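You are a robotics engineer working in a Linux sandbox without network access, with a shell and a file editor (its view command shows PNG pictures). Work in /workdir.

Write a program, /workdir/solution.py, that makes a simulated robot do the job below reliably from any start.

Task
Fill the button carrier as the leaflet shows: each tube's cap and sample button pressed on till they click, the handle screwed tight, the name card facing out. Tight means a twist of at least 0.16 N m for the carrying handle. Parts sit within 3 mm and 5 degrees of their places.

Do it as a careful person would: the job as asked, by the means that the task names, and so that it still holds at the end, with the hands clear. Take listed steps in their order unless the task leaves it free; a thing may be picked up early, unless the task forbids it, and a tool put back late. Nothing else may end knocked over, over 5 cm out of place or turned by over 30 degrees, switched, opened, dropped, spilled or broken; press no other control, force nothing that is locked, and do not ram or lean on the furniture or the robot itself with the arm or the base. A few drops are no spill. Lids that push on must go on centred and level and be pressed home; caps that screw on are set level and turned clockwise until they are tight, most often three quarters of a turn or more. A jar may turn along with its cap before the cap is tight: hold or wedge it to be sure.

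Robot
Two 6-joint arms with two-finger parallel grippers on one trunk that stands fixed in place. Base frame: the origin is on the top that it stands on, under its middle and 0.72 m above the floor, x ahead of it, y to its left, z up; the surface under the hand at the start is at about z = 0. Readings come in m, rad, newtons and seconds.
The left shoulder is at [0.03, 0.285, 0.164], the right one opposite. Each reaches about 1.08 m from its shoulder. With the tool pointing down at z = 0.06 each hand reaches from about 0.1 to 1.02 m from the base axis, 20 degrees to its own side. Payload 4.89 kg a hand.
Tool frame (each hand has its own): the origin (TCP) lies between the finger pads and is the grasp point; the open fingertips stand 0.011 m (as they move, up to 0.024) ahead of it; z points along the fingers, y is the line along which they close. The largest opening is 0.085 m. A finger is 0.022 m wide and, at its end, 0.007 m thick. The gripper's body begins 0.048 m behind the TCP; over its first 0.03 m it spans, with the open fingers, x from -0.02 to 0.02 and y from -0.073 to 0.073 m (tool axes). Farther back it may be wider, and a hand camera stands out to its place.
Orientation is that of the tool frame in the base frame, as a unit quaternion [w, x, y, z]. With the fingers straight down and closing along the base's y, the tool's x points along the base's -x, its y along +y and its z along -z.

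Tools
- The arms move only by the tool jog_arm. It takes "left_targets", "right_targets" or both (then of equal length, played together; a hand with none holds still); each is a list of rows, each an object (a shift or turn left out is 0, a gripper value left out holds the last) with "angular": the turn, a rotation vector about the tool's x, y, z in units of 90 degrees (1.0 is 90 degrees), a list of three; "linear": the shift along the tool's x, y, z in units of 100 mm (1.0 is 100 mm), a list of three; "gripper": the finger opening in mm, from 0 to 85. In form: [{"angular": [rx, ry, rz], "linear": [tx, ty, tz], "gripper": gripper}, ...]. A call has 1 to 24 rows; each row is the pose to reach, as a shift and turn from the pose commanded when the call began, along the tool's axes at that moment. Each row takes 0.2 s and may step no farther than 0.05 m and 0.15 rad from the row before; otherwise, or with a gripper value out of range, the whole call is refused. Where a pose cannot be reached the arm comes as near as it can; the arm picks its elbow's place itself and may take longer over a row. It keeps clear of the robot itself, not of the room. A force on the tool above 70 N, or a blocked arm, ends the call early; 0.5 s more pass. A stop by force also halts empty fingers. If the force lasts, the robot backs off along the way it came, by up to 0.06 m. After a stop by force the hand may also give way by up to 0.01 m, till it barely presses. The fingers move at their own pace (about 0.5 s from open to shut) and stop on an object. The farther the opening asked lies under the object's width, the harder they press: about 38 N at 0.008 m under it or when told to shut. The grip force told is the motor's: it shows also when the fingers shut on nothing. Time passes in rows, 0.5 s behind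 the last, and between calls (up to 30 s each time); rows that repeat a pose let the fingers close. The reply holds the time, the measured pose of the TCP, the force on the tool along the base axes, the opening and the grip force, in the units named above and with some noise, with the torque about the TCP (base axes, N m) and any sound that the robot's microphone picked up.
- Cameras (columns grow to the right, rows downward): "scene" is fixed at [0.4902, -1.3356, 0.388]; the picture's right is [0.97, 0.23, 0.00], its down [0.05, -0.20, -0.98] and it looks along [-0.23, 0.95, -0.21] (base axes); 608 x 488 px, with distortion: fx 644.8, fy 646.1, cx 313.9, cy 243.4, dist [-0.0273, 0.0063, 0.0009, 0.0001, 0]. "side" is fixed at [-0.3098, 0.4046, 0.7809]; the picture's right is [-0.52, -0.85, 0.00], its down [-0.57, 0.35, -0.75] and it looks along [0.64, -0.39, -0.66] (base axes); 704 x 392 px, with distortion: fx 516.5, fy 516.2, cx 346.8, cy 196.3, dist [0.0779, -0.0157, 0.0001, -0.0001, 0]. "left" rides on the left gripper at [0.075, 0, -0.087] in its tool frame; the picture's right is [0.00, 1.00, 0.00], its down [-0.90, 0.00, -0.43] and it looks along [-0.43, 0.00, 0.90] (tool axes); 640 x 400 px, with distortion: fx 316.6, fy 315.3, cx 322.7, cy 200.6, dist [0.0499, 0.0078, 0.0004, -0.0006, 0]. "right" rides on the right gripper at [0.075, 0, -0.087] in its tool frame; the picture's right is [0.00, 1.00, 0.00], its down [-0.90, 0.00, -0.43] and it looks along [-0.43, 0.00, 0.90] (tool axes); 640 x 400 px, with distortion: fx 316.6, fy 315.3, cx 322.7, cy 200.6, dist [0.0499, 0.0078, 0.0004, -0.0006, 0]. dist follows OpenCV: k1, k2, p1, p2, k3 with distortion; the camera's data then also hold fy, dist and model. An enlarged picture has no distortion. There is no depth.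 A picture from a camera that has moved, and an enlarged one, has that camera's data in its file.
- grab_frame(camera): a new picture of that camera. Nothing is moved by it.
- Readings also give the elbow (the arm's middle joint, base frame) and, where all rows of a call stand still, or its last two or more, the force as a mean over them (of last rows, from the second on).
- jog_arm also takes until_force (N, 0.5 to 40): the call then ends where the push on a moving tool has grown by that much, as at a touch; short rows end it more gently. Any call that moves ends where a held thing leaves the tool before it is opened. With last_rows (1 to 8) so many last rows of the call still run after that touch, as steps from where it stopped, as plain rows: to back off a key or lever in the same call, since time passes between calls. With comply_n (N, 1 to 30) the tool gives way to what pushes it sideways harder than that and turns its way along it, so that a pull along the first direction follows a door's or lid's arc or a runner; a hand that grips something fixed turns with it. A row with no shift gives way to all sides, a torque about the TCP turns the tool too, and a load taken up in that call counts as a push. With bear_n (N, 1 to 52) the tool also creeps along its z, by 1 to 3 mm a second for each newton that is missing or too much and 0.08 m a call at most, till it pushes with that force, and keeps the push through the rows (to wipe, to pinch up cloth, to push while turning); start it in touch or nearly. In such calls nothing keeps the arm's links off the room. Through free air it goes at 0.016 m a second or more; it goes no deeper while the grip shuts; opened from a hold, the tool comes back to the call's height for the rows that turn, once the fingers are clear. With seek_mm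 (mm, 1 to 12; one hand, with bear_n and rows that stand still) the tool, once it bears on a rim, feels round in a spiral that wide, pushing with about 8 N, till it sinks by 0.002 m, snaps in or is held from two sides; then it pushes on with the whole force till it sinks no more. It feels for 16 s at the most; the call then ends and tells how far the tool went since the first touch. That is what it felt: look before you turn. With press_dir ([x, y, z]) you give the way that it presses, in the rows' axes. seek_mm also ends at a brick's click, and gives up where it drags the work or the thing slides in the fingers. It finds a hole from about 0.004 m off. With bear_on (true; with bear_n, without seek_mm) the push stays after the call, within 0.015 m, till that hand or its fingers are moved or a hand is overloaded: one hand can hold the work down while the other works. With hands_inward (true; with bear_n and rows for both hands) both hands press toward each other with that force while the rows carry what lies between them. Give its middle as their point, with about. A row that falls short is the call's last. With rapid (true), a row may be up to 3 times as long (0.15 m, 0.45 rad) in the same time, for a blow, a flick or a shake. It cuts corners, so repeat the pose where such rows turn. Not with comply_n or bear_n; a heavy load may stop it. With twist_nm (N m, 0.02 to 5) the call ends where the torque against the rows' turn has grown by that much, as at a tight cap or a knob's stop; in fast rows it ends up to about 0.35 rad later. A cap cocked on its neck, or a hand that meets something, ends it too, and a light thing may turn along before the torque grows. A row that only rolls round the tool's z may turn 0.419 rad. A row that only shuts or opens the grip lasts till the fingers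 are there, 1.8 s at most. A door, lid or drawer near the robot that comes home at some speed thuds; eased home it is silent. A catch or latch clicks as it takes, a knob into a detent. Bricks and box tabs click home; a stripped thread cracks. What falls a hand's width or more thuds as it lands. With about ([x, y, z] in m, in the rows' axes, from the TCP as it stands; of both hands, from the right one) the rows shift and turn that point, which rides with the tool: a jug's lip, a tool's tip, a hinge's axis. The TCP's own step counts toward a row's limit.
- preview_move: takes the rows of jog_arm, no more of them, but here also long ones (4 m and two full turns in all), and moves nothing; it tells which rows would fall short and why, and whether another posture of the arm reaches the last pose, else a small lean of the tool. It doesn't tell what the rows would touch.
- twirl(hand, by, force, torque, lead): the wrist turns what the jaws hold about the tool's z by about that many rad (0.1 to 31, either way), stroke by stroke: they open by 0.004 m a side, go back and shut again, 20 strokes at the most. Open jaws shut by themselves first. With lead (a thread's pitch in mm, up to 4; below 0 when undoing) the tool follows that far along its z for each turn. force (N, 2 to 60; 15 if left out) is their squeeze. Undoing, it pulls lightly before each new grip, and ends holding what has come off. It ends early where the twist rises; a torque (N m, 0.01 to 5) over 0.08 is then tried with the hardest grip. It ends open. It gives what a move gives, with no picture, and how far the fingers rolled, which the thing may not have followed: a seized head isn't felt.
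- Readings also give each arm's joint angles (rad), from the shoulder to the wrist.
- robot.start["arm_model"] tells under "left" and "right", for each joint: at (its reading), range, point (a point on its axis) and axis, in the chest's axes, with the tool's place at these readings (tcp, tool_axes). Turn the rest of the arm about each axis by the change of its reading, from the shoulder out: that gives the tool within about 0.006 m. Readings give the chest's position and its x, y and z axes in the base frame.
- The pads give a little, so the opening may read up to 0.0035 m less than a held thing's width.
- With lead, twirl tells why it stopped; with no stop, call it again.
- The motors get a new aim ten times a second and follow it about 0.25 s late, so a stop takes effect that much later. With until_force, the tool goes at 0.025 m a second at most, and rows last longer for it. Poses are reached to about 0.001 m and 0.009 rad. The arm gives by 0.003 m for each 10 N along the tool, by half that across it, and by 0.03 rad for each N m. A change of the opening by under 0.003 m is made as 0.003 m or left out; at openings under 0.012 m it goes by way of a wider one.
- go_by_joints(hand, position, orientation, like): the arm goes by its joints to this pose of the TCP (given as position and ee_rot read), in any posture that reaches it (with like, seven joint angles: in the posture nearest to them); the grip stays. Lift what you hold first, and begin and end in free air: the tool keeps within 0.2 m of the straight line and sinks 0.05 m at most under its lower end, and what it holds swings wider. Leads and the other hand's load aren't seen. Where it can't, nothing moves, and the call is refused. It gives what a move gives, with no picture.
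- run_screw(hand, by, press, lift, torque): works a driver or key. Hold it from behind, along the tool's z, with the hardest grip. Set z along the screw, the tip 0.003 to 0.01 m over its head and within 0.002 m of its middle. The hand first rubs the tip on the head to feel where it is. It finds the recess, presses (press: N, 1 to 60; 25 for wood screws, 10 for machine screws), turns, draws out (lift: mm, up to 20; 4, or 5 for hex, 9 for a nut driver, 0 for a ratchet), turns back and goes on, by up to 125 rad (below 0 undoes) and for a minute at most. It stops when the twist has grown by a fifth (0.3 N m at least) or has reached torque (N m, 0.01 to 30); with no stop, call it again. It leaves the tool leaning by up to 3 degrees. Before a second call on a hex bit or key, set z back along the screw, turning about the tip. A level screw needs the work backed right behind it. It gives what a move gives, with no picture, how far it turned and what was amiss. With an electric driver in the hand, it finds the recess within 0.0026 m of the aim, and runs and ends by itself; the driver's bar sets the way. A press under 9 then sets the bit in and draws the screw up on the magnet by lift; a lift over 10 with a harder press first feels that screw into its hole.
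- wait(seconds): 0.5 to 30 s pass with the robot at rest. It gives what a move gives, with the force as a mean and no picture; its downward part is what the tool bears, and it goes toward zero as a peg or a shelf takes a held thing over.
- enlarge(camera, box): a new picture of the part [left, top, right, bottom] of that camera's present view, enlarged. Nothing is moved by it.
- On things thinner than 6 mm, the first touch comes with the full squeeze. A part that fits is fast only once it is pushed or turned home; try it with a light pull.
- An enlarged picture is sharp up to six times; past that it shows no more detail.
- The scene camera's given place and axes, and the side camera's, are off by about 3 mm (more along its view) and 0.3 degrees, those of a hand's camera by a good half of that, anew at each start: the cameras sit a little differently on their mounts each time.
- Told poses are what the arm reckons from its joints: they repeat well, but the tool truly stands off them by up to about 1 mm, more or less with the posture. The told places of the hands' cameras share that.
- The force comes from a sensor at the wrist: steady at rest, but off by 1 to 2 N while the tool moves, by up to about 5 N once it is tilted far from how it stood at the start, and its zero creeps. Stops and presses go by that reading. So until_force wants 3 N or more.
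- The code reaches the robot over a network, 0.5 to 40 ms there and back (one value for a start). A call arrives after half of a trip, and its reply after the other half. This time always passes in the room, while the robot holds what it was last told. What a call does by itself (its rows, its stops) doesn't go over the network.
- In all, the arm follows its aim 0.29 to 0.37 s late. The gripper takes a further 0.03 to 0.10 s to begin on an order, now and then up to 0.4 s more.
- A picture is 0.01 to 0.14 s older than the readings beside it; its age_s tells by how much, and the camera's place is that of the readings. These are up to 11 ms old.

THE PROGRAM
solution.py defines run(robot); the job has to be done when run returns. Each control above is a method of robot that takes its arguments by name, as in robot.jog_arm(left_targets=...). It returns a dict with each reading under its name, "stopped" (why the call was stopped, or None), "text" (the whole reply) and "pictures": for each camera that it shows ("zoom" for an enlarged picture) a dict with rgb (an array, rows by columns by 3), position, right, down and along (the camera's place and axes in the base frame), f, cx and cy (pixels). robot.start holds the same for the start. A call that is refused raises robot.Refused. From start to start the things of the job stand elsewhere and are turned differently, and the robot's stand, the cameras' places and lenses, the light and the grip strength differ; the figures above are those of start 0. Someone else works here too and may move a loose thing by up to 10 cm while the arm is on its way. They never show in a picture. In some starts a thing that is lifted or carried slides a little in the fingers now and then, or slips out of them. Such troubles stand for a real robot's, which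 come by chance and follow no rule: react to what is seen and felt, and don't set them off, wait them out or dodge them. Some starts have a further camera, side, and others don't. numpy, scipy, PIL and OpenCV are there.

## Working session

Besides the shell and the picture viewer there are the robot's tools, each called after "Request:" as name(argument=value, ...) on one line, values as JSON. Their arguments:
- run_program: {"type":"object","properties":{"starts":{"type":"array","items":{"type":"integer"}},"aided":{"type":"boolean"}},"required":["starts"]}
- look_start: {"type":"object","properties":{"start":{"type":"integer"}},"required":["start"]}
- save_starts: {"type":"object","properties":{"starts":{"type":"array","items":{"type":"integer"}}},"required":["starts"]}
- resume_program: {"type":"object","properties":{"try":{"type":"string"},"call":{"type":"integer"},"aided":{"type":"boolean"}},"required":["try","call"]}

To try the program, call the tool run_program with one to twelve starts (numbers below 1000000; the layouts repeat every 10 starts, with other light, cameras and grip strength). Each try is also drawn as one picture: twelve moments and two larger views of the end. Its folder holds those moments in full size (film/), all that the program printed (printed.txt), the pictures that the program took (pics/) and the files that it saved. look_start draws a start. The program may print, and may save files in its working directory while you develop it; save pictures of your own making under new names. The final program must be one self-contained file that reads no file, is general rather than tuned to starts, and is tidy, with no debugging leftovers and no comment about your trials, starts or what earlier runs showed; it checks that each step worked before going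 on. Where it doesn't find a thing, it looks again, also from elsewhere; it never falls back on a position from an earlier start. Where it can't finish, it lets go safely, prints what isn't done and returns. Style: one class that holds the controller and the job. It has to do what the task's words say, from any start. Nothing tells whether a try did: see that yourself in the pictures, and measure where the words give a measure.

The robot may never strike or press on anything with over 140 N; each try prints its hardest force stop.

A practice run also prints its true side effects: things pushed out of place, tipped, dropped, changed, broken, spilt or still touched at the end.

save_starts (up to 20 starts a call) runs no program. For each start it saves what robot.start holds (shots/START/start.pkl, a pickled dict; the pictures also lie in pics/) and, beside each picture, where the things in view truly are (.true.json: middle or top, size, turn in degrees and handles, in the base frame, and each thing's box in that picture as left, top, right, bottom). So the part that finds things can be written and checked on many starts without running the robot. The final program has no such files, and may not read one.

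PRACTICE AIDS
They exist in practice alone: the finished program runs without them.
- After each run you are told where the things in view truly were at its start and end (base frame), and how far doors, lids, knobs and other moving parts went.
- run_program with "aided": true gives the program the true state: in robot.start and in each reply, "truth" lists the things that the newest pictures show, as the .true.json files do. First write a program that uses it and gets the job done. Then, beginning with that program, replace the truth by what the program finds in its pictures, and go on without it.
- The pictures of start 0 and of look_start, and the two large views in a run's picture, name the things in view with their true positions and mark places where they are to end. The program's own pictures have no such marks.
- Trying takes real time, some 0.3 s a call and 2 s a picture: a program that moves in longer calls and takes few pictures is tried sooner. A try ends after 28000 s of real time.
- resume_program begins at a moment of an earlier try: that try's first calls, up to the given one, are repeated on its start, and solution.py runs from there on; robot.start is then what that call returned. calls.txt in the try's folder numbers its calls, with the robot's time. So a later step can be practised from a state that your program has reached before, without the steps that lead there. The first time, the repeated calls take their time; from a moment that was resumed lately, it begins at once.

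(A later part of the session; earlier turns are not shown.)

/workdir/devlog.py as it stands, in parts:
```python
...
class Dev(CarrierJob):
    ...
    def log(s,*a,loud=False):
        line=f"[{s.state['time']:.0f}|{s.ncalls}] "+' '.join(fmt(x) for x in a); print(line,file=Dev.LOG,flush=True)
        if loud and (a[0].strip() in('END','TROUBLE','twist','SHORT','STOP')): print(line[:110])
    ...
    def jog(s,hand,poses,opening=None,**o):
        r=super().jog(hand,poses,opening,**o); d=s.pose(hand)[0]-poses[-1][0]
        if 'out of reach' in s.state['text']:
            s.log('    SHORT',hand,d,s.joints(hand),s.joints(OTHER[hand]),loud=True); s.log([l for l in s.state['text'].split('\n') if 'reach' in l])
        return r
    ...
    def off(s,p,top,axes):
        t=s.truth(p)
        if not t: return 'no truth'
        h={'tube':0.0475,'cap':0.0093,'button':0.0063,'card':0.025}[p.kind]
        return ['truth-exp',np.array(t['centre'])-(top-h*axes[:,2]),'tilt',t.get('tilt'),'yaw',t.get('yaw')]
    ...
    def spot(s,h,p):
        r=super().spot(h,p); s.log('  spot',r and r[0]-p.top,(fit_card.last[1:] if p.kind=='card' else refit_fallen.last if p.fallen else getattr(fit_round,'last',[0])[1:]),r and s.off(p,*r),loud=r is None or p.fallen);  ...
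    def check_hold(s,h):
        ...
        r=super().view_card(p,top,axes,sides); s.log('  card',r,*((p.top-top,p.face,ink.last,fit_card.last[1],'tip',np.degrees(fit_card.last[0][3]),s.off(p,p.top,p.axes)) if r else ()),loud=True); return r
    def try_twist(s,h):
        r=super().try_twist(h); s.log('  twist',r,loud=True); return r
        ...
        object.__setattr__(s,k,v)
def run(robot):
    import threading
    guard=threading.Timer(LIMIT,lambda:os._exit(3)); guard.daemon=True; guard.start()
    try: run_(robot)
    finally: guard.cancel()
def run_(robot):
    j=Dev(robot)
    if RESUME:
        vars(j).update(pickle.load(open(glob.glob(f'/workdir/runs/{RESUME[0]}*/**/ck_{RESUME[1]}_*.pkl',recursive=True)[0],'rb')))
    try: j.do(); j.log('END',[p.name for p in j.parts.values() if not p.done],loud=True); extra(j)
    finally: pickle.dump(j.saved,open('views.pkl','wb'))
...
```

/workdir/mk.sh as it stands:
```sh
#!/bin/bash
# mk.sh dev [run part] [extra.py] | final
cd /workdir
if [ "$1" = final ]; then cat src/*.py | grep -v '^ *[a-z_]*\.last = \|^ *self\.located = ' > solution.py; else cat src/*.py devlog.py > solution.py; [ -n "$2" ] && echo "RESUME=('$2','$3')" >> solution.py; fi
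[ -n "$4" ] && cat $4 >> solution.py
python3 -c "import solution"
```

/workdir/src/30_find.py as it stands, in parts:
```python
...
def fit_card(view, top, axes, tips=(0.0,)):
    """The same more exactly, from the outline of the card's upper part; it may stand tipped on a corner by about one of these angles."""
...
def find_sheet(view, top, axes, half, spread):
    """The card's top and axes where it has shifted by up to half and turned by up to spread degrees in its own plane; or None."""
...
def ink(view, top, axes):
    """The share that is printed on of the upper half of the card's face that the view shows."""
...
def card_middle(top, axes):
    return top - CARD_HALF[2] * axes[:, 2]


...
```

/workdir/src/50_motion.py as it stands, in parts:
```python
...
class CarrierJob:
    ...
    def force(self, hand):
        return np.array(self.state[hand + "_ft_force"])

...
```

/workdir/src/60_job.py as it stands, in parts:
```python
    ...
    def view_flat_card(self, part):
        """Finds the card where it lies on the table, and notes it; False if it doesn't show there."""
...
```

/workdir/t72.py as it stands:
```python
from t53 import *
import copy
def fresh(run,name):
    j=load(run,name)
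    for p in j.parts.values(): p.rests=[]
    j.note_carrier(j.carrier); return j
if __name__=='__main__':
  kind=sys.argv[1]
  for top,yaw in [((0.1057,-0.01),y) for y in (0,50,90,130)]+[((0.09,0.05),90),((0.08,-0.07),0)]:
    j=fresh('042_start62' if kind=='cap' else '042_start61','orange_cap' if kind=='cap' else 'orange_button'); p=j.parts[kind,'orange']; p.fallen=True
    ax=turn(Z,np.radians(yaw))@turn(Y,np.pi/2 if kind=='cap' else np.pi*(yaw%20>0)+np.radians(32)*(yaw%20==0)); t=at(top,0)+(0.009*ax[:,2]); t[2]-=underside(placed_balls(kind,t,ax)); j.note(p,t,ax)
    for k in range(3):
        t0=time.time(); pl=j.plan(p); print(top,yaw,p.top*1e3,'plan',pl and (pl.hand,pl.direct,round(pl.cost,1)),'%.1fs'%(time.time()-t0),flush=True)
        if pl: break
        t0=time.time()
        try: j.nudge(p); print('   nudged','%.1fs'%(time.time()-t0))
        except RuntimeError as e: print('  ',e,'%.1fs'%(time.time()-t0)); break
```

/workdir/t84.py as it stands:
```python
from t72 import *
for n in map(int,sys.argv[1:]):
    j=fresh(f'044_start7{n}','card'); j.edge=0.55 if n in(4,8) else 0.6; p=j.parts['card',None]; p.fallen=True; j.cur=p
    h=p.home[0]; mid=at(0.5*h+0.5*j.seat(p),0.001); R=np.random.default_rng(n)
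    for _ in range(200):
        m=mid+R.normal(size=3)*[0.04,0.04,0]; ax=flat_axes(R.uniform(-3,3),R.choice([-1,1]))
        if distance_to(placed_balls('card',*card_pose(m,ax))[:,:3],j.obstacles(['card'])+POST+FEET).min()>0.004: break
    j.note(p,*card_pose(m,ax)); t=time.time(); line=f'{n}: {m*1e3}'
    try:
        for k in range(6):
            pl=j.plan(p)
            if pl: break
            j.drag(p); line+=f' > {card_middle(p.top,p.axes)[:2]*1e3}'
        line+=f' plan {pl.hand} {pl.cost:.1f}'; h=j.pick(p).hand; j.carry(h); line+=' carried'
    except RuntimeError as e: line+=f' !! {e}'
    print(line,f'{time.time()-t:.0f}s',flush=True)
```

```bash
cd /workdir; sed -n 150,293p src/30_find.py
```

```text
def carrier_outline(view, place):
    """The carrier's rim, its foot and its holes."""
    axes = turn(Z, place[2])
    long, short = np.linspace(-0.085, 0.085, 60), np.linspace(-0.058, 0.058, 40)
    rims = [box_outline(at(place, z), axes, CARRIER_HALF, (long, short, long[np.abs(long) > 0.055], short)) for z in (CARRIER_TOP - 0.0006, 0.0006)]
    return joined(rims + [round_outline(view, at(place, CARRIER_TOP) + axes @ hole, 0.0163, count=30) for hole in HOLES])


def fit_carrier(view, place, blinds=()):
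    """The carrier's x, y and yaw, with its card holder on its -x side; None if it isn't near place."""
    points, outward, _ = carrier_outline(view, place)
    lines = points + np.linspace(0.02, 0.9, 45)[:, None, None] * (view.eye - points)
    seen = (distance_to(lines, blinds).min(0) > 0.002) & ((points[:, 2] > 0.01) | ((outward * (view.eye - points)).sum(1) > 0.02))
    seen &= in_picture(view, points, 10)
    if seen.sum() < 60:
        return None

    def scene(v):
        return [(view, [each[seen] for each in carrier_outline(view, v)])]

    place = place + best_shift(*scene(place)[0], colour_edge, 0.006, np.eye(3))[0]
    narrow = max(0.0012, 2 * norm(at(place, CARRIER_TOP) - view.eye) / view.lens[0, 0])
    place = fit_outlines(scene, place, colour_edge, (2 * narrow, narrow, narrow))[0]
    clarity = best_shift(*scene(place)[0], colour_edge, 0.006, np.eye(3))[1]
    fit_carrier.last = clarity
    return place if clarity > 1.55 else None


def find_carrier(view, near, half):
    layer = CARRIER_TOP, lambda rgb: 1.0 * is_dark_wood(rgb) - is_table(rgb), lambda x, y: patch(x, y, CARRIER_HALF, 0.012)
    _, middle, yaw = best_match(view, [layer], at(near, 0), half, 0.14, 0.003, np.radians(np.arange(-90, 90, 3)))
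    place = fit_carrier(view, at(middle, yaw))
    if place is None:
        return None
    axes = turn(Z, place[2])
    brass = [1 - is_table(sample(view, grid_on(at(place, 0.02) + s * 0.083 * axes[:, 0], (0.003, 0.04), 0.002, axes))).mean() for s in (-1, 1)]
    return place + [0, 0, np.pi * (brass[1] > brass[0] + 0.4)]


def find_leaflet(view):
    """The middle of the leaflet's lower edge and its axes (up the sheet, to its left, out of it), or None."""
    def foot(x, y):
        sheet = (x > 0) & (x < 0.012) & (np.abs(y) < LEAFLET_HALF[1])
        table = (x > -0.015) & (x < 0.012) & (np.abs(y) < LEAFLET_HALF[1] + 0.015) & ~sheet
        return sheet / sheet.sum() - table / table.sum()

    layer = 0.002, lambda rgb: 1.0 * is_paper(rgb) - is_table(rgb), foot
    score, middle, yaw = best_match(view, [layer], np.array([0.38, -0.3, 0]), (0.15, 0.25), 0.23, 0.003, np.radians(np.arange(-40, 41)))
    return (middle, turn(Z, yaw) @ turn(Y, LEAFLET_LEAN - np.pi / 2)) if score > 1.2 else None


def read_plan(view, middle, axes):
    """The colour of each hole, from the leaflet's drawing of the carrier from above; None if it can't be read."""
    layer = 0.0, lambda rgb: ~is_paper(rgb) | (rgb.max(-1) < 0.3), lambda x, y: patch(x, y, PLAN_SCALE * CARRIER_HALF, 0.006)
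    score, middle, yaw = best_match(view, [layer], middle, 0.03, 0.06, 0.001, np.radians(np.arange(-4, 5, 2)), axes)
    spots = np.array([grid_on(middle + PLAN_SCALE * axes @ turn(Z, yaw) @ hole, 0.005, 0.001, axes) for hole in HOLES])
    rgb = sample(view, spots)
    votes = np.array([is_coloured(rgb, colour).mean((1, 2)) for colour in COLOURS]).T
    holes, colours = linear_sum_assignment(-votes)
    read_plan.last = score, votes
    return [list(COLOURS)[i] for i in colours] if score > 0.5 and votes[holes, colours].min() > 0.2 else None


def table_end(view, near, way, half):
    """How far the table is seen to go in a direction; half gives the sizes of the stretch that is looked at."""
    points = grid_on(near, half, 0.002, np.c_[way, np.cross(Z, way)])
    table = is_table(sample(view, points)).mean(1) > 0.5
    return points[np.cumsum(2 * table - 1).argmax(), 0] @ way


def find_card(view, near, half):
    """The middle of the card's top edge and its axes (across, along and up), with the handle's cup on its -y side; or None."""
    plate = PLATE_TOP, is_light_wood, lambda x, y: patch(x, y - PLATE_AT, PLATE_HALF, 0.008)
    edge = CARD_TOP, whiteness, lambda x, y: 2 * patch(x, y, (0.0012, CARD_HALF[1]), 0.004)
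    score, middle, yaw = best_match(view, [plate, edge], at(near, 0), half, 0.17, 0.0015, np.radians(np.arange(0, 360, 3)))
    find_card.last = score
    return (at(middle, CARD_TOP), turn(Z, yaw)) if score > 0.6 else None


def fit_card(view, top, axes, tips=(0.0,)):
    """The same more exactly, from the outline of the card's upper part; it may stand tipped on a corner by about one of these angles."""
    half = CARD_HALF * [1, 1, 0.7]
    outline = box_silhouette((view.eye - top) @ axes + half[2] * Z, half)
    outline = outline[:, outline[0, :, 2] > 0.001 - half[2]]
    outline[0, :, 2] -= half[2]

    def pose(v):
        return top + axes @ at(v, CARD_HALF[1] * abs(v[3])), turn(Z, v[2]) @ axes @ turn(X, v[3])

    def scene(v):
        points, outward, tangent = outline @ pose(v)[1].T
        return [(view, (pose(v)[0] + points, outward, tangent))]

    fits = []
    for tip in tips:
        v = np.array([0, -0.03 * tip, 0, tip])
        for reach in (0.004, 0.012):
            v[:3] += best_shift(*scene(v)[0], white_edge, reach, axes)[0] @ axes
            v, share = fit_outlines(scene, v, white_edge, (0.003, 0.0015, 0.0012))
            fits.append((share, v.copy()))
    share, v = max(fits, key=lambda fit: fit[0])
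    fit_card.last = v, share
    edge = pose(v)[0] + np.linspace(-0.038, 0.038, 39)[:, None] * pose(v)[1][:, 1]
    behind = 0.003 * np.sign((top - view.eye) @ axes[:, 0]) * axes[:, 0]
    shine = whiteness(sample(view, edge)) - np.maximum(whiteness(sample(view, edge + behind)), 0)
    return pose(v) if share > 0.78 and np.percentile(shine, 25) > 0.12 else None


def find_sheet(view, top, axes, half, spread):
    """The card's top and axes where it has shifted by up to half and turned by up to spread degrees in its own plane; or None."""
    layer = 0.0, lambda rgb: 1.0 * is_paper(rgb) - is_table(rgb), lambda x, y: patch(x, y, CARD_HALF[1:], 0.008)
    middle = card_middle(top, axes)
    for half, step, angles in ((half, 0.003, np.arange(-spread, spread + 1, 4)), (0.005, 0.0006, np.arange(-4, 4.1, 0.5))):
        score, middle, angle = best_match(view, [layer], middle, half, 0.062, step, np.radians(angles), np.roll(axes, -1, 1))
        axes = axes @ turn(X, angle)
    find_sheet.last = score
    return card_pose(middle, axes) if score > 1.15 else None


def ink(view, top, axes):
    """The share that is printed on of the upper half of the card's face that the view shows."""
    side = np.sign((view.eye - top) @ axes[:, 0])
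    shade = sample(view, grid_on(top + axes @ [side * CARD_HALF[0], 0, -0.016], (0.032, 0.008), 0.0004, axes[:, 1:])).mean(-1)
    paper = cv2.morphologyEx(shade, cv2.MORPH_CLOSE, np.ones((15, 1)))
    ink.last = np.mean(shade < 0.8 * paper)
    return np.mean(shade < 0.8 * paper)


def printed_side(view, top, axes):
    """On which side along its x the card has writing, told from the face that the view shows."""
    return np.sign((view.eye - top) @ axes[:, 0]) * (1 if ink(view, top, axes) > 0.04 else -1)


def card_pose(middle, axes):
    return middle + CARD_HALF[2] * axes[:, 2], axes


def card_middle(top, axes):
    return top - CARD_HALF[2] * axes[:, 2]


def flat_axes(yaw, side):
    """The axes of a card that lies with this side along its x upward, its top toward yaw."""
    return turn(Z, yaw) @ turn(Y, np.pi / 2) @ turn(Z, np.pi * (side > 0))
```

```bash
cd /workdir; python3 - <<'E'
s=open('devlog.py').read()
s=s.replace("""    def try_twist(s,h):""","""    def view_flat_card(s,p):
        find_sheet.last=0; r=super().view_flat_card(p); s.log('  flat',r,find_sheet.last,*((card_middle(p.top,p.axes),'yaw',round(float(np.degrees(np.arctan2(p.axes[1,2],p.axes[0,2])))),'up',p.axes[2,0],p.face,ink.last,s.off(p,p.top,p.axes)) if r else ()),loud=True); return r
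    def drag(s,p):
        a=card_middle(p.top,p.axes); t=time.time(); super().drag(p); s.log('  dragged',a,card_middle(p.top,p.axes),round(float(np.degrees(np.arctan2(p.axes[1,2],p.axes[0,2])))),'edge',s.edge,round(time.time()-t,1),loud=True)
    def try_twist(s,h):""")
s=s.replace("(fit_card.last[1:] if p.kind=='card' else","(getattr(fit_card,'last',[0])[1:] if p.kind=='card' else")
s=s.replace("""        if 'out of reach' in s.state['text']:
""","""        if 'press_dir' in o: s.log('    bear',d,s.force(hand),s.state['text'][-300:].replace('\\n',' | ') if r is False else '')
        if 'out of reach' in s.state['text']:
""")
open('devlog.py','w').write(s)
E
(echo "KINDS={'card':1}"; cat x_drop.py; echo "Drop.steps=lambda s:[s.parts['card',None]]") > x_flat.py
sed -i 's/^def run(robot):$/def run_(robot):/' x_flat.py
sed -i "s/j.log('END',\[p.name for p in j.parts.values() if not p.done\],loud=True)/j.log('END',j.parts['card',None].done,loud=True)/" x_flat.py
./mk.sh dev "" "" x_flat.py; sed -i 's/for k in range(6)/for k in range(12)/' t84.py; (timeout 900 python3 t84.py 3 7 5 9 2 > d1.txt 2>&1 &)
```

```text
(no output)
```

Request:
run_program(starts=[40,41,44,45], aided=true)

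```text
start 40: the program ran to its end; ended at 764 s after 275 calls; force stops 0; side effects: none; picture: runs/047_start40/film.png
truly, at the start (base frame, m): pink button tube middle [0.281, 0.287, 0.053], turned -105.0 degrees; yellow button tube middle [0.33, 0.203, 0.053], turned -105.0 degrees; teal button tube middle [0.263, 0.221, 0.053], turned -105.0 degrees; blue button tube middle [0.366, 0.334, 0.053], turned -105.0 degrees; purple button tube middle [0.299, 0.353, 0.053], turned -105.0 degrees; orange button tube middle [0.348, 0.269, 0.053], turned -105.0 degrees; name card middle [0.099, 0.274, 0.033], turned -98.0 degrees; pink cap middle [0.224, -0.29, 0.01], turned 165.0 degrees; pink sample button middle [0.302, -0.297, 0.018], turned -177.0 degrees; yellow cap middle [0.168, -0.373, 0.01], turned -160.0 degrees; yellow sample button middle [0.307, -0.396, 0.018], turned -177.0 degrees; teal cap middle [0.232, -0.169, 0.01], turned -173.0 degrees; teal sample button middle [0.299, -0.247, 0.018], turned -177.0 degrees; blue cap middle [0.092, -0.276, 0.01], turned 170.0 degrees; blue sample button middle [0.31, -0.446, 0.018], turned -177.0 degrees; purple cap middle [0.238, -0.352, 0.01], turned -180.0 degrees
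truly, at the end (base frame, m): pink button tube middle [0.281, 0.287, 0.053], turned -105.0 degrees; yellow button tube middle [0.33, 0.203, 0.053], turned -105.0 degrees; teal button tube middle [0.263, 0.221, 0.053], turned -105.0 degrees; blue button tube middle [0.366, 0.334, 0.053], turned -105.0 degrees; purple button tube middle [0.299, 0.353, 0.053], turned -105.0 degrees; orange button tube middle [0.348, 0.269, 0.053], turned -105.0 degrees; name card middle [0.067, -0.1, 0.001], turned -123.0 degrees; pink cap middle [0.224, -0.29, 0.01], turned 165.0 degrees; pink sample button middle [0.302, -0.297, 0.018], turned -177.0 degrees; yellow cap middle [0.168, -0.373, 0.01], turned -160.0 degrees; yellow sample button middle [0.307, -0.396, 0.018], turned -177.0 degrees; teal cap middle [0.232, -0.169, 0.01], turned -173.0 degrees; teal sample button middle [0.299, -0.247, 0.018], turned -177.0 degrees; blue cap middle [0.092, -0.276, 0.01], turned 170.0 degrees; blue sample button middle [0.31, -0.446, 0.018], turned -177.0 degrees; purple cap middle [0.238, -0.352, 0.01], turned -180.0 degrees
Trying again: the card is not in the fingers
Trying again: no hand gets to the card
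Trying again: no hand gets to the card
Trying again: no hand gets to the card
Trying again: no hand gets to the card
Left out: the card can't be fitted
Not done: pink tube, purple tube, blue tube, teal tube, yellow tube, orange tube, pink cap, purple cap, blue cap, teal cap, yellow cap, orange cap, pink button, purple button, blue button, teal button, yellow button, orange button, handle, card
[764|275] END False

start 41: the program ran to its end; ended at 384 s after 163 calls; force stops 0; side effects: none; picture: runs/047_start41/film.png
truly, at the start (base frame, m): pink button tube middle [0.266, 0.218, 0.053], turned -81.0 degrees; yellow button tube middle [0.346, 0.162, 0.053], turned -81.0 degrees; teal button tube middle [0.277, 0.15, 0.053], turned -81.0 degrees; blue button tube middle [0.324, 0.296, 0.053], turned -81.0 degrees; purple button tube middle [0.255, 0.285, 0.053], turned -81.0 degrees; orange button tube middle [0.335, 0.229, 0.053], turned -81.0 degrees; name card middle [0.04, 0.277, 0.033], turned -75.0 degrees; pink cap middle [0.216, -0.307, 0.01], turned 176.0 degrees; pink sample button middle [0.3, -0.306, 0.018], turned 176.0 degrees; yellow cap middle [0.075, -0.297, 0.01], turned -160.0 degrees; yellow sample button middle [0.293, -0.406, 0.018], turned 176.0 degrees; teal cap middle [0.219, -0.229, 0.01], turned -179.0 degrees; teal sample button middle [0.303, -0.256, 0.018], turned 176.0 degrees; blue cap middle [0.08, -0.195, 0.01], turned 154.0 degrees; blue sample button middle [0.29, -0.456, 0.018], turned 176.0 degrees; purple cap middle [0.21, -0.413, 0.01], turned 153.0 degrees
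truly, at the end (base frame, m): pink button tube middle [0.266, 0.218, 0.053], turned -81.0 degrees; yellow button tube middle [0.346, 0.162, 0.053], turned -81.0 degrees; teal button tube middle [0.277, 0.15, 0.053], turned -81.0 degrees; blue button tube middle [0.324, 0.296, 0.053], turned -81.0 degrees; purple button tube middle [0.255, 0.285, 0.053], turned -81.0 degrees; orange button tube middle [0.335, 0.229, 0.053], turned -81.0 degrees; name card middle [0.116, 0.123, 0.025], turned -83.0 degrees; pink cap middle [0.216, -0.307, 0.01], turned 176.0 degrees; pink sample button middle [0.3, -0.306, 0.018], turned 176.0 degrees; yellow cap middle [0.075, -0.297, 0.01], turned -160.0 degrees; yellow sample button middle [0.293, -0.406, 0.018], turned 176.0 degrees; teal cap middle [0.219, -0.229, 0.01], turned -179.0 degrees; teal sample button middle [0.303, -0.256, 0.018], turned 176.0 degrees; blue cap middle [0.08, -0.195, 0.01], turned 154.0 degrees; blue sample button middle [0.29, -0.456, 0.018], turned 176.0 degrees; purple cap middle [0.21, -0.413, 0.01], turned 153.0 degrees
Trying again: the card is not in the fingers
Trying again: no hand has room to drag the card
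Left out: the card is not to be seen
Not done: pink tube, purple tube, blue tube, teal tube, yellow tube, orange tube, pink cap, purple cap, blue cap, teal cap, yellow cap, orange cap, pink button, purple button, blue button, teal button, yellow button, orange button, handle, card
[384|163] END False

start 44: the program ran to its end; ended at 218 s after 77 calls; force stops 0; side effects: none; picture: runs/047_start44/film.png
truly, at the start (base frame, m): pink button tube middle [0.31, 0.264, 0.053], turned -101.0 degrees; yellow button tube middle [0.366, 0.184, 0.053], turned -101.0 degrees; teal button tube middle [0.297, 0.197, 0.053], turned -101.0 degrees; blue button tube middle [0.392, 0.317, 0.053], turned -101.0 degrees; purple button tube middle [0.323, 0.331, 0.053], turned -101.0 degrees; orange button tube middle [0.379, 0.25, 0.053], turned -101.0 degrees; name card middle [-0.025, 0.281, 0.033], turned -93.0 degrees; pink cap middle [0.167, -0.208, 0.01], turned -175.0 degrees; pink sample button middle [0.263, -0.166, 0.018], turned 175.0 degrees; yellow cap middle [0.055, -0.281, 0.01], turned 166.0 degrees; yellow sample button middle [0.255, -0.266, 0.018], turned 175.0 degrees; teal cap middle [0.162, -0.099, 0.01], turned 170.0 degrees; teal sample button middle [0.267, -0.116, 0.018], turned 175.0 degrees; blue cap middle [0.067, -0.205, 0.01], turned -179.0 degrees; blue sample button middle [0.251, -0.316, 0.018], turned 175.0 degrees; purple cap middle [0.141, -0.301, 0.01], turned -158.0 degrees
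truly, at the end (base frame, m): pink button tube middle [0.31, 0.264, 0.053], turned -101.0 degrees; yellow button tube middle [0.366, 0.184, 0.053], turned -101.0 degrees; teal button tube middle [0.297, 0.197, 0.053], turned -101.0 degrees; blue button tube middle [0.392, 0.317, 0.053], turned -101.0 degrees; purple button tube middle [0.323, 0.331, 0.053], turned -101.0 degrees; orange button tube middle [0.379, 0.25, 0.053], turned -101.0 degrees; name card middle [0.022, 0.142, 0.005], turned -92.0 degrees; pink cap middle [0.167, -0.208, 0.01], turned -175.0 degrees; pink sample button middle [0.263, -0.166, 0.018], turned 175.0 degrees; yellow cap middle [0.055, -0.281, 0.01], turned 166.0 degrees; yellow sample button middle [0.255, -0.266, 0.018], turned 175.0 degrees; teal cap middle [0.162, -0.099, 0.01], turned 170.0 degrees; teal sample button middle [0.267, -0.116, 0.018], turned 175.0 degrees; blue cap middle [0.067, -0.205, 0.01], turned -179.0 degrees; blue sample button middle [0.251, -0.316, 0.018], turned 175.0 degrees; purple cap middle [0.141, -0.301, 0.01], turned -158.0 degrees
Trying again: the card is not in the fingers
Trying again: no hand has room to take the card at the table's edge
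Trying again: no hand has room to take the card at the table's edge
Trying again: no hand has room to take the card at the table's edge
Trying again: no hand has room to take the card at the table's edge
Left out: the card can't be fitted
Not done: pink tube, purple tube, blue tube, teal tube, yellow tube, orange tube, pink cap, purple cap, blue cap, teal cap, yellow cap, orange cap, pink button, purple button, blue button, teal button, yellow button, orange button, handle, card
[218|77] END False

start 45: the program ran to its end; ended at 528 s after 186 calls; force stops 1, the hardest at 92 N; side effects: none; picture: runs/047_start45/film.png
truly, at the start (base frame, m): pink button tube middle [0.276, 0.249, 0.053], turned -58.0 degrees; yellow button tube middle [0.371, 0.229, 0.053], turned -58.0 degrees; teal button tube middle [0.312, 0.192, 0.053], turned -58.0 degrees; blue button tube middle [0.299, 0.344, 0.053], turned -58.0 degrees; purple button tube middle [0.24, 0.307, 0.053], turned -58.0 degrees; orange button tube middle [0.335, 0.286, 0.053], turned -58.0 degrees; name card middle [0.096, 0.234, 0.033], turned -128.0 degrees; pink cap middle [0.213, -0.302, 0.01], turned 178.0 degrees; pink sample button middle [0.309, -0.35, 0.018], turned 175.0 degrees; yellow cap middle [0.024, -0.301, 0.01], turned -175.0 degrees; yellow sample button middle [0.301, -0.45, 0.018], turned 175.0 degrees; teal cap middle [0.332, -0.115, 0.01], turned 162.0 degrees; teal sample button middle [0.313, -0.3, 0.018], turned 175.0 degrees; blue cap middle [0.079, -0.315, 0.01], turned 175.0 degrees; blue sample button middle [0.296, -0.5, 0.018], turned 175.0 degrees; purple cap middle [0.15, -0.322, 0.01], turned -179.0 degrees
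truly, at the end (base frame, m): pink button tube middle [0.276, 0.249, 0.053], turned -58.0 degrees; yellow button tube middle [0.371, 0.229, 0.053], turned -58.0 degrees; teal button tube middle [0.312, 0.192, 0.053], turned -58.0 degrees; blue button tube middle [0.299, 0.344, 0.053], turned -58.0 degrees; purple button tube middle [0.24, 0.307, 0.053], turned -58.0 degrees; orange button tube middle [0.335, 0.286, 0.053], turned -58.0 degrees; name card middle [0.597, 0.2, 0.001], turned 134.0 degrees; pink cap middle [0.213, -0.302, 0.01], turned 178.0 degrees; pink sample button middle [0.309, -0.35, 0.018], turned 175.0 degrees; yellow cap middle [0.024, -0.301, 0.01], turned -175.0 degrees; yellow sample button middle [0.301, -0.45, 0.018], turned 175.0 degrees; teal cap middle [0.332, -0.115, 0.01], turned 162.0 degrees; teal sample button middle [0.313, -0.3, 0.018], turned 175.0 degrees; blue cap middle [0.079, -0.315, 0.01], turned 175.0 degrees; blue sample button middle [0.296, -0.5, 0.018], turned 175.0 degrees; purple cap middle [0.15, -0.322, 0.01], turned -179.0 degrees
Trying again: the card is not in the fingers
[418|134]     STOP jog_arm stopped in row 9 (left hand): the force on the tool passed its limit at 92 N (the r
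Trying again: no hand gets to the card
Left out: the card is not to be seen
Not done: pink tube, purple tube, blue tube, teal tube, yellow tube, orange tube, pink cap, purple cap, blue cap, teal cap, yellow cap, orange cap, pink button, purple button, blue button, teal button, yellow button, orange button, handle, card
[528|186] END False
```

```bash
cd /workdir; cat d1.txt; for n in 40 41 44 45; do echo == $n; grep -v "fingers [0-9]" runs/047_start$n/log.txt | sed -n '/FIT/,$p' | cut -c1-190 | head -48; done
```

```text
Traceback (most recent call last):
  File "/workdir/t84.py", line 14, in <module>
    line+=f' plan {pl.hand} {pl.cost:.1f}'; h=j.pick(p).hand; j.carry(h); line+=' carried'
                   ^^^^^^^
AttributeError: 'NoneType' object has no attribute 'hand'
== 40
[24|13] FIT card
[24|13]   search card (99.0 273.0 58.0) False
[30|17]   card True (0.4 -0.2 0.0) -1 0 0.9839 tip -5.789e-05 [truth-exp (-0.4 -0.3 -0.0) tilt 0 yaw -98]
[30|17]   found (99.4 274.3 58.0) tilt 0 [truth-exp (-0.4 -0.3 -0.0) tilt 0 yaw -98]
[30|17]   plan right True cost 1.338 tilt 6 (0.0 -36.9 11.0) 1.9
[57|23]   spot (0.0 0.0 0.0) [1] [truth-exp (-0.4 -0.3 -0.0) tilt 0 yaw -98]
[63|26] DROPS {'card': 0.8151912559841658}
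[75|28]   PRACTICE DROP card (119.2 -20.8 120.0)
[82|33]   TROUBLE the card is not in the fingers
[82|33]   search card (125.9 -25.5 116.9) True
[95|39]   card False
[123|49]   card False
[127|52]   flat True 1.658 (89.6 -26.0 1.0) yaw 180 up 1 -1 0 [truth-exp (1.4 -1.0 0.0) tilt 90 yaw -90]
[127|52]   found (64.6 -26.0 1.0) tilt 90 [truth-exp (1.4 -1.0 0.0) tilt 90 yaw -90]
[127|52]   plan none 1.3
[211|68]     bear (0.6 0.3 -0.1) (2.50 0.40 4.90) 
[213|69]   dragged (89.6 -26.0 1.0) (66.7 -99.3 1.0) -179 edge 0.61 99.8
[213|69]   search card (41.7 -99.9 1.0) True
[216|72]   flat True 1.958 (70.8 -89.7 1.0) yaw 178 up 1 -1 0 [truth-exp (0.2 0.7 -0.0) tilt 90 yaw -92]
[216|72]   found (45.8 -88.8 1.0) tilt 90 [truth-exp (0.2 0.7 -0.0) tilt 90 yaw -92]
[216|72]   plan none 1
[240|77]     bear (0.4 -0.0 -0.2) (0.50 0.20 3.90) 
[242|78]   dragged (70.8 -89.7 1.0) (66.0 -100.0 1.0) 170 edge 0.61 26.2
[242|78]   search card (41.4 -95.7 1.0) True
[244|81]   flat True 1.959 (66.6 -97.7 1.0) yaw 177 up 1 -1 0 [truth-exp (0.4 -0.3 0.0) tilt 90 yaw -93]
[244|81]   found (41.7 -96.4 1.0) tilt 90 [truth-exp (0.4 -0.3 0.0) tilt 90 yaw -93]
[244|81]   plan none 0.9
[261|85]     bear (-0.3 0.9 0.1) (1.40 0.30 3.40) 
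[263|86]   dragged (66.6 -97.7 1.0) (66.0 -100.0 1.0) 168 edge 0.61 20.8
[263|86]   search card (41.5 -94.9 1.0) True
[265|89]   flat True 1.957 (66.0 -98.2 1.0) yaw 176 up 1 -1 0 [truth-exp (-0.0 -0.8 0.0) tilt 90 yaw -93]
[265|89]   found (41.1 -96.7 1.0) tilt 90 [truth-exp (-0.0 -0.8 0.0) tilt 90 yaw -93]
[265|89]   plan none 1.1
[296|96]     bear (-0.4 0.2 -0.2) (0.00 -0.80 6.50) 
[298|97]   dragged (66.0 -98.2 1.0) (66.0 -100.0 1.0) 136 edge 0.61 31.6
[298|97]   search card (48.0 -82.7 1.0) True
[301|100]   flat True 1.949 (61.2 -101.1 1.0) yaw 173 up 1 -1 0 [truth-exp (1.8 0.1 0.0) tilt 90 yaw -97]
[301|100]   found (36.4 -98.1 1.0) tilt 90 [truth-exp (1.8 0.1 0.0) tilt 90 yaw -97]
[301|100]   plan none 0.9
[331|107]     bear (0.5 -0.6 -0.4) (0.10 -0.10 5.80) 
[333|108]   dragged (61.2 -101.1 1.0) (66.0 -100.0 1.0) 133 edge 0.61 28.1
[333|108]   search card (48.8 -81.8 1.0) True
[336|111]   flat True 1.98 (67.0 -102.2 1.0) yaw 168 up 1 -1 0 [truth-exp (0.0 0.2 -0.0) tilt 90 yaw -101]
[336|111]   found (42.5 -97.2 1.0) tilt 90 [truth-exp (0.0 0.2 -0.0) tilt 90 yaw -101]
[336|111]   plan none 1
[353|115]     bear (-0.9 0.4 -0.3) (0.90 0.60 2.70) 
[355|116]   dragged (67.0 -102.2 1.0) (66.0 -100.0 1.0) 147 edge 0.61 15.7
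[355|116]   search card (45.1 -86.3 1.0) True
== 41
[24|13] FIT card
[24|13]   search card (42.0 271.5 58.0) False
[46|19]   card True (-0.9 1.1 0.0) -1 0 0.8387 tip -5.957e-07 [truth-exp (-1.1 -0.1 -0.0) tilt 0 yaw -75]
[46|19]   found (41.1 277.1 58.0) tilt 0 [truth-exp (-1.1 -0.1 -0.0) tilt 0 yaw -75]
[46|19]   plan right True cost 1.274 tilt 6 (0.0 -36.9 11.0) 1.2
[71|25]   spot None [0.5676] None
[71|25]   search card (41.1 277.1 58.0) False
[78|29]   card True (0.6 -1.3 0.0) -1 0 0.9032 tip -3.333e-06 [truth-exp (-0.2 1.2 -0.0) tilt 0 yaw -75]
[78|29]   found (40.2 275.8 58.0) tilt 0 [truth-exp (-0.2 1.2 -0.0) tilt 0 yaw -75]
[89|33] DROPS {'card': 0.5817112340920797}
[100|35]   PRACTICE DROP card (115.8 121.6 110.5)
[106|40]   TROUBLE the card is not in the fingers
[106|40]   search card (107.3 85.3 110.0) True
[120|47]   card False
[140|55]   card False
[195|77]   flat True 1.265 (94.3 120.0 1.0) yaw -173 up 1 -1 0 [truth-exp (21.7 3.0 24.0) tilt 0 yaw -83]
[195|77]   found (69.5 117.0 1.0) tilt 90 [truth-exp (21.7 3.0 24.0) tilt 0 yaw -83]
[195|77]   plan none 1.1
[208|82]   TROUBLE no hand has room to drag the card
[208|82]   search card (69.5 117.0 1.0) True
[253|102]   flat False 0.8006
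[275|110]   card False
[290|118]   card False
[301|126]   card False
[315|134]   card False
[339|144]   card False
[362|154]   card False
[384|163]   card False
[384|163] END False
== 44
[20|11] FIT card
[20|11]   search card (-24.0 259.5 58.0) False
[46|19]   card True (0.9 0.2 0.6) -1 0 1 tip -0.7641 [truth-exp (-0.4 0.6 -0.6) tilt 0 yaw -93]
[46|19]   found (-24.6 280.7 58.6) tilt 1 [truth-exp (-0.4 0.6 -0.6) tilt 0 yaw -93]
[46|19]   plan right True cost 1.032 tilt -6 (-0.0 36.9 11.0) 1.2
[74|26]   spot None [1] None
[74|26]   search card (-24.6 280.7 58.6) False
[82|30]   card True (0.2 0.6 0.0) -1 0 0.7903 tip 1.187e-06 [truth-exp (2.4 1.2 -0.0) tilt 0 yaw -93]
[82|30]   found (-27.4 279.8 58.0) tilt 0 [truth-exp (2.4 1.2 -0.0) tilt 0 yaw -93]
[95|36] DROPS {'card': 0.6317773783146539}
[104|37]   PRACTICE DROP card (48.3 141.6 101.9)
[111|42]   TROUBLE the card is not in the fingers
[111|42]   search card (52.6 121.5 110.4) True
[125|49]   card False
[154|58]   card False
[157|61]   flat True 1.599 (18.9 141.0 1.0) yaw 177 up 1 -1 0 [truth-exp (3.1 1.0 4.0) tilt 81 yaw -92]
[157|61]   found (-6.1 142.3 1.0) tilt 90 [truth-exp (3.1 1.0 4.0) tilt 81 yaw -92]
[157|61]   plan none 4
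[198|67]   TROUBLE no hand has room to take the card at the table's edge
[198|67]   search card (-6.1 142.3 1.0) True
[210|71]   flat True 1.608 (23.2 141.7 1.0) yaw 177 up 1 -1 0 [truth-exp (-1.2 0.3 4.0) tilt 81 yaw -92]
[210|71]   found (-1.8 143.0 1.0) tilt 90 [truth-exp (-1.2 0.3 4.0) tilt 81 yaw -92]
[210|71]   plan none 1.3
[210|71]   TROUBLE no hand has room to take the card at the table's edge
[210|71]   search card (-1.8 143.0 1.0) True
[214|74]   flat True 1.611 (23.2 142.1 1.0) yaw 177 up 1 -1 0 [truth-exp (-1.2 -0.1 4.0) tilt 81 yaw -92]
[214|74]   found (-1.8 143.4 1.0) tilt 90 [truth-exp (-1.2 -0.1 4.0) tilt 81 yaw -92]
[214|74]   plan none 1.4
[214|74]   TROUBLE no hand has room to take the card at the table's edge
[214|74]   search card (-1.8 143.4 1.0) True
[218|77]   flat True 1.595 (22.6 142.0 1.0) yaw 178 up 1 -1 0 [truth-exp (-0.6 -0.0 4.0) tilt 81 yaw -92]
[218|77]   found (-2.4 143.1 1.0) tilt 90 [truth-exp (-0.6 -0.0 4.0) tilt 81 yaw -92]
[218|77]   plan none 2.1
[218|77]   TROUBLE no hand has room to take the card at the table's edge
[218|77] END False
== 45
[25|13] FIT card
[25|13]   search card (97.5 235.5 58.0) False
[32|17]   card True (-0.1 -0.5 0.0) -1 0 1 tip 1.946e-06 [truth-exp (-1.4 0.5 -0.0) tilt 0 yaw -128]
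[32|17]   found (97.4 233.5 58.0) tilt 0 [truth-exp (-1.4 0.5 -0.0) tilt 0 yaw -128]
[32|17]   plan right True cost 0.9834 tilt -6 (-0.0 -36.9 11.0) 3.2
[58|23]   spot (0.0 0.0 0.0) [1] [truth-exp (-1.4 0.5 -0.0) tilt 0 yaw -128]
[64|26] DROPS {'card': 0.3742488766475837}
[76|28]   PRACTICE DROP card (177.3 120.9 123.8)
[82|33]   TROUBLE the card is not in the fingers
[82|33]   search card (174.3 104.2 125.5) True
[97|40]   card False
[126|49]   card False
[130|52]   flat True 1.958 (190.5 130.1 1.0) yaw 57 up 1 -1 0 [truth-exp (0.5 1.9 -0.0) tilt 90 yaw 147]
[130|52]   found (204.1 151.0 1.0) tilt 90 [truth-exp (0.5 1.9 -0.0) tilt 90 yaw 147]
[130|52]   plan none 1
[208|66]     bear (-0.0 -0.5 -2.2) (-3.40 -0.20 6.20) 
[210|67]   dragged (190.5 130.1 1.0) (397.3 100.0 1.0) 79 edge 0.61 96.4
[210|67]   search card (401.9 124.6 1.0) True
[223|72]   flat True 1.763 (271.3 114.9 1.0) yaw 63 up 1 -1 0 [truth-exp (0.7 1.1 0.0) tilt 90 yaw 153]
[223|72]   found (282.5 137.2 1.0) tilt 90 [truth-exp (0.7 1.1 0.0) tilt 90 yaw 153]
[223|72]   plan none 1.6
[250|78]     bear (0.4 0.4 -1.9) (-0.70 0.10 2.30) 
[252|79]   dragged (271.3 114.9 1.0) (495.0 100.0 1.0) 76 edge 0.61 26.8
[252|79]   search card (500.9 124.3 1.0) True
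[265|84]   flat True 1.944 (406.2 105.7 1.0) yaw 72 up 1 -1 0 [truth-exp (-0.2 0.3 0.0) tilt 90 yaw 162]
[265|84]   found (414.1 129.4 1.0) tilt 90 [truth-exp (-0.2 0.3 0.0) tilt 90 yaw 162]
[265|84]   plan none 1.1
[292|90]     bear (0.4 -0.7 0.4) (-1.30 0.00 4.00) 
[294|91]   dragged (406.2 105.7 1.0) (566.7 180.0 1.0) 34 edge 0.61 28
[294|91]   search card (587.4 194.2 1.0) True
[306|96]   flat True 1.971 (532.3 170.1 1.0) yaw 58 up 1 -1 0 [truth-exp (0.7 0.9 0.0) tilt 90 yaw 147]
[306|96]   found (545.7 191.2 1.0) tilt 90 [truth-exp (0.7 0.9 0.0) tilt 90 yaw 147]
[306|96]   plan none 1.1
[331|102]     bear (-0.7 -0.8 -0.5) (-1.50 -1.70 6.40) 
[333|103]   dragged (532.3 170.1 1.0) (596.0 200.0 1.0) 34 edge 0.61 26.5
[333|103]   search card (616.6 214.1 1.0) True
[345|108]   flat True 1.266 (586.4 199.2 1.0) yaw 52 up 1 -1 0 [truth-exp (0.6 0.8 0.0) tilt 90 yaw 142]
[345|108]   found (601.8 218.9 1.0) tilt 90 [truth-exp (0.6 0.8 0.0) tilt 90 yaw 142]
[345|108]   plan none 1
[368|114]     bear (-0.0 -0.3 -0.4) (-0.50 0.50 5.10) 
[370|115]   dragged (586.4 199.2 1.0) (596.0 200.0 1.0) 34 edge 0.61 18.8
[370|115]   search card (616.6 214.1 1.0) True
[397|129]   flat True 1.226 (624.9 16.4 1.0) yaw 1 up 1 -1 0 [truth-exp (-27.9 183.6 -0.0) tilt 90 yaw 134]
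[397|129]   found (649.9 16.8 1.0) tilt 90 [truth-exp (-27.9 183.6 -0.0) tilt 90 yaw 134]
[397|129]   plan none 0.4
[418|134]     STOP jog_arm stopped in row 9 (left hand): the force on the tool passed its limit at 92 N (the readings are from after the stop); the commanded pose is now the mea
[418|134]     bear (20.2 -153.0 -9.4) (1.80 0.20 1.70) ition: [-0.0, 0.0, 0.164] | chest axes: [[1.0, 0.0005, 0.0001], [-0.0005, 1.0, 0.0], [-0.0001, 0.0, 1.0]] | stops so far: 1, the hardes
[420|135]   dragged (624.9 16.4 1.0) (596.0 191.5 1.0) 34 edge 0.61 16.6
```

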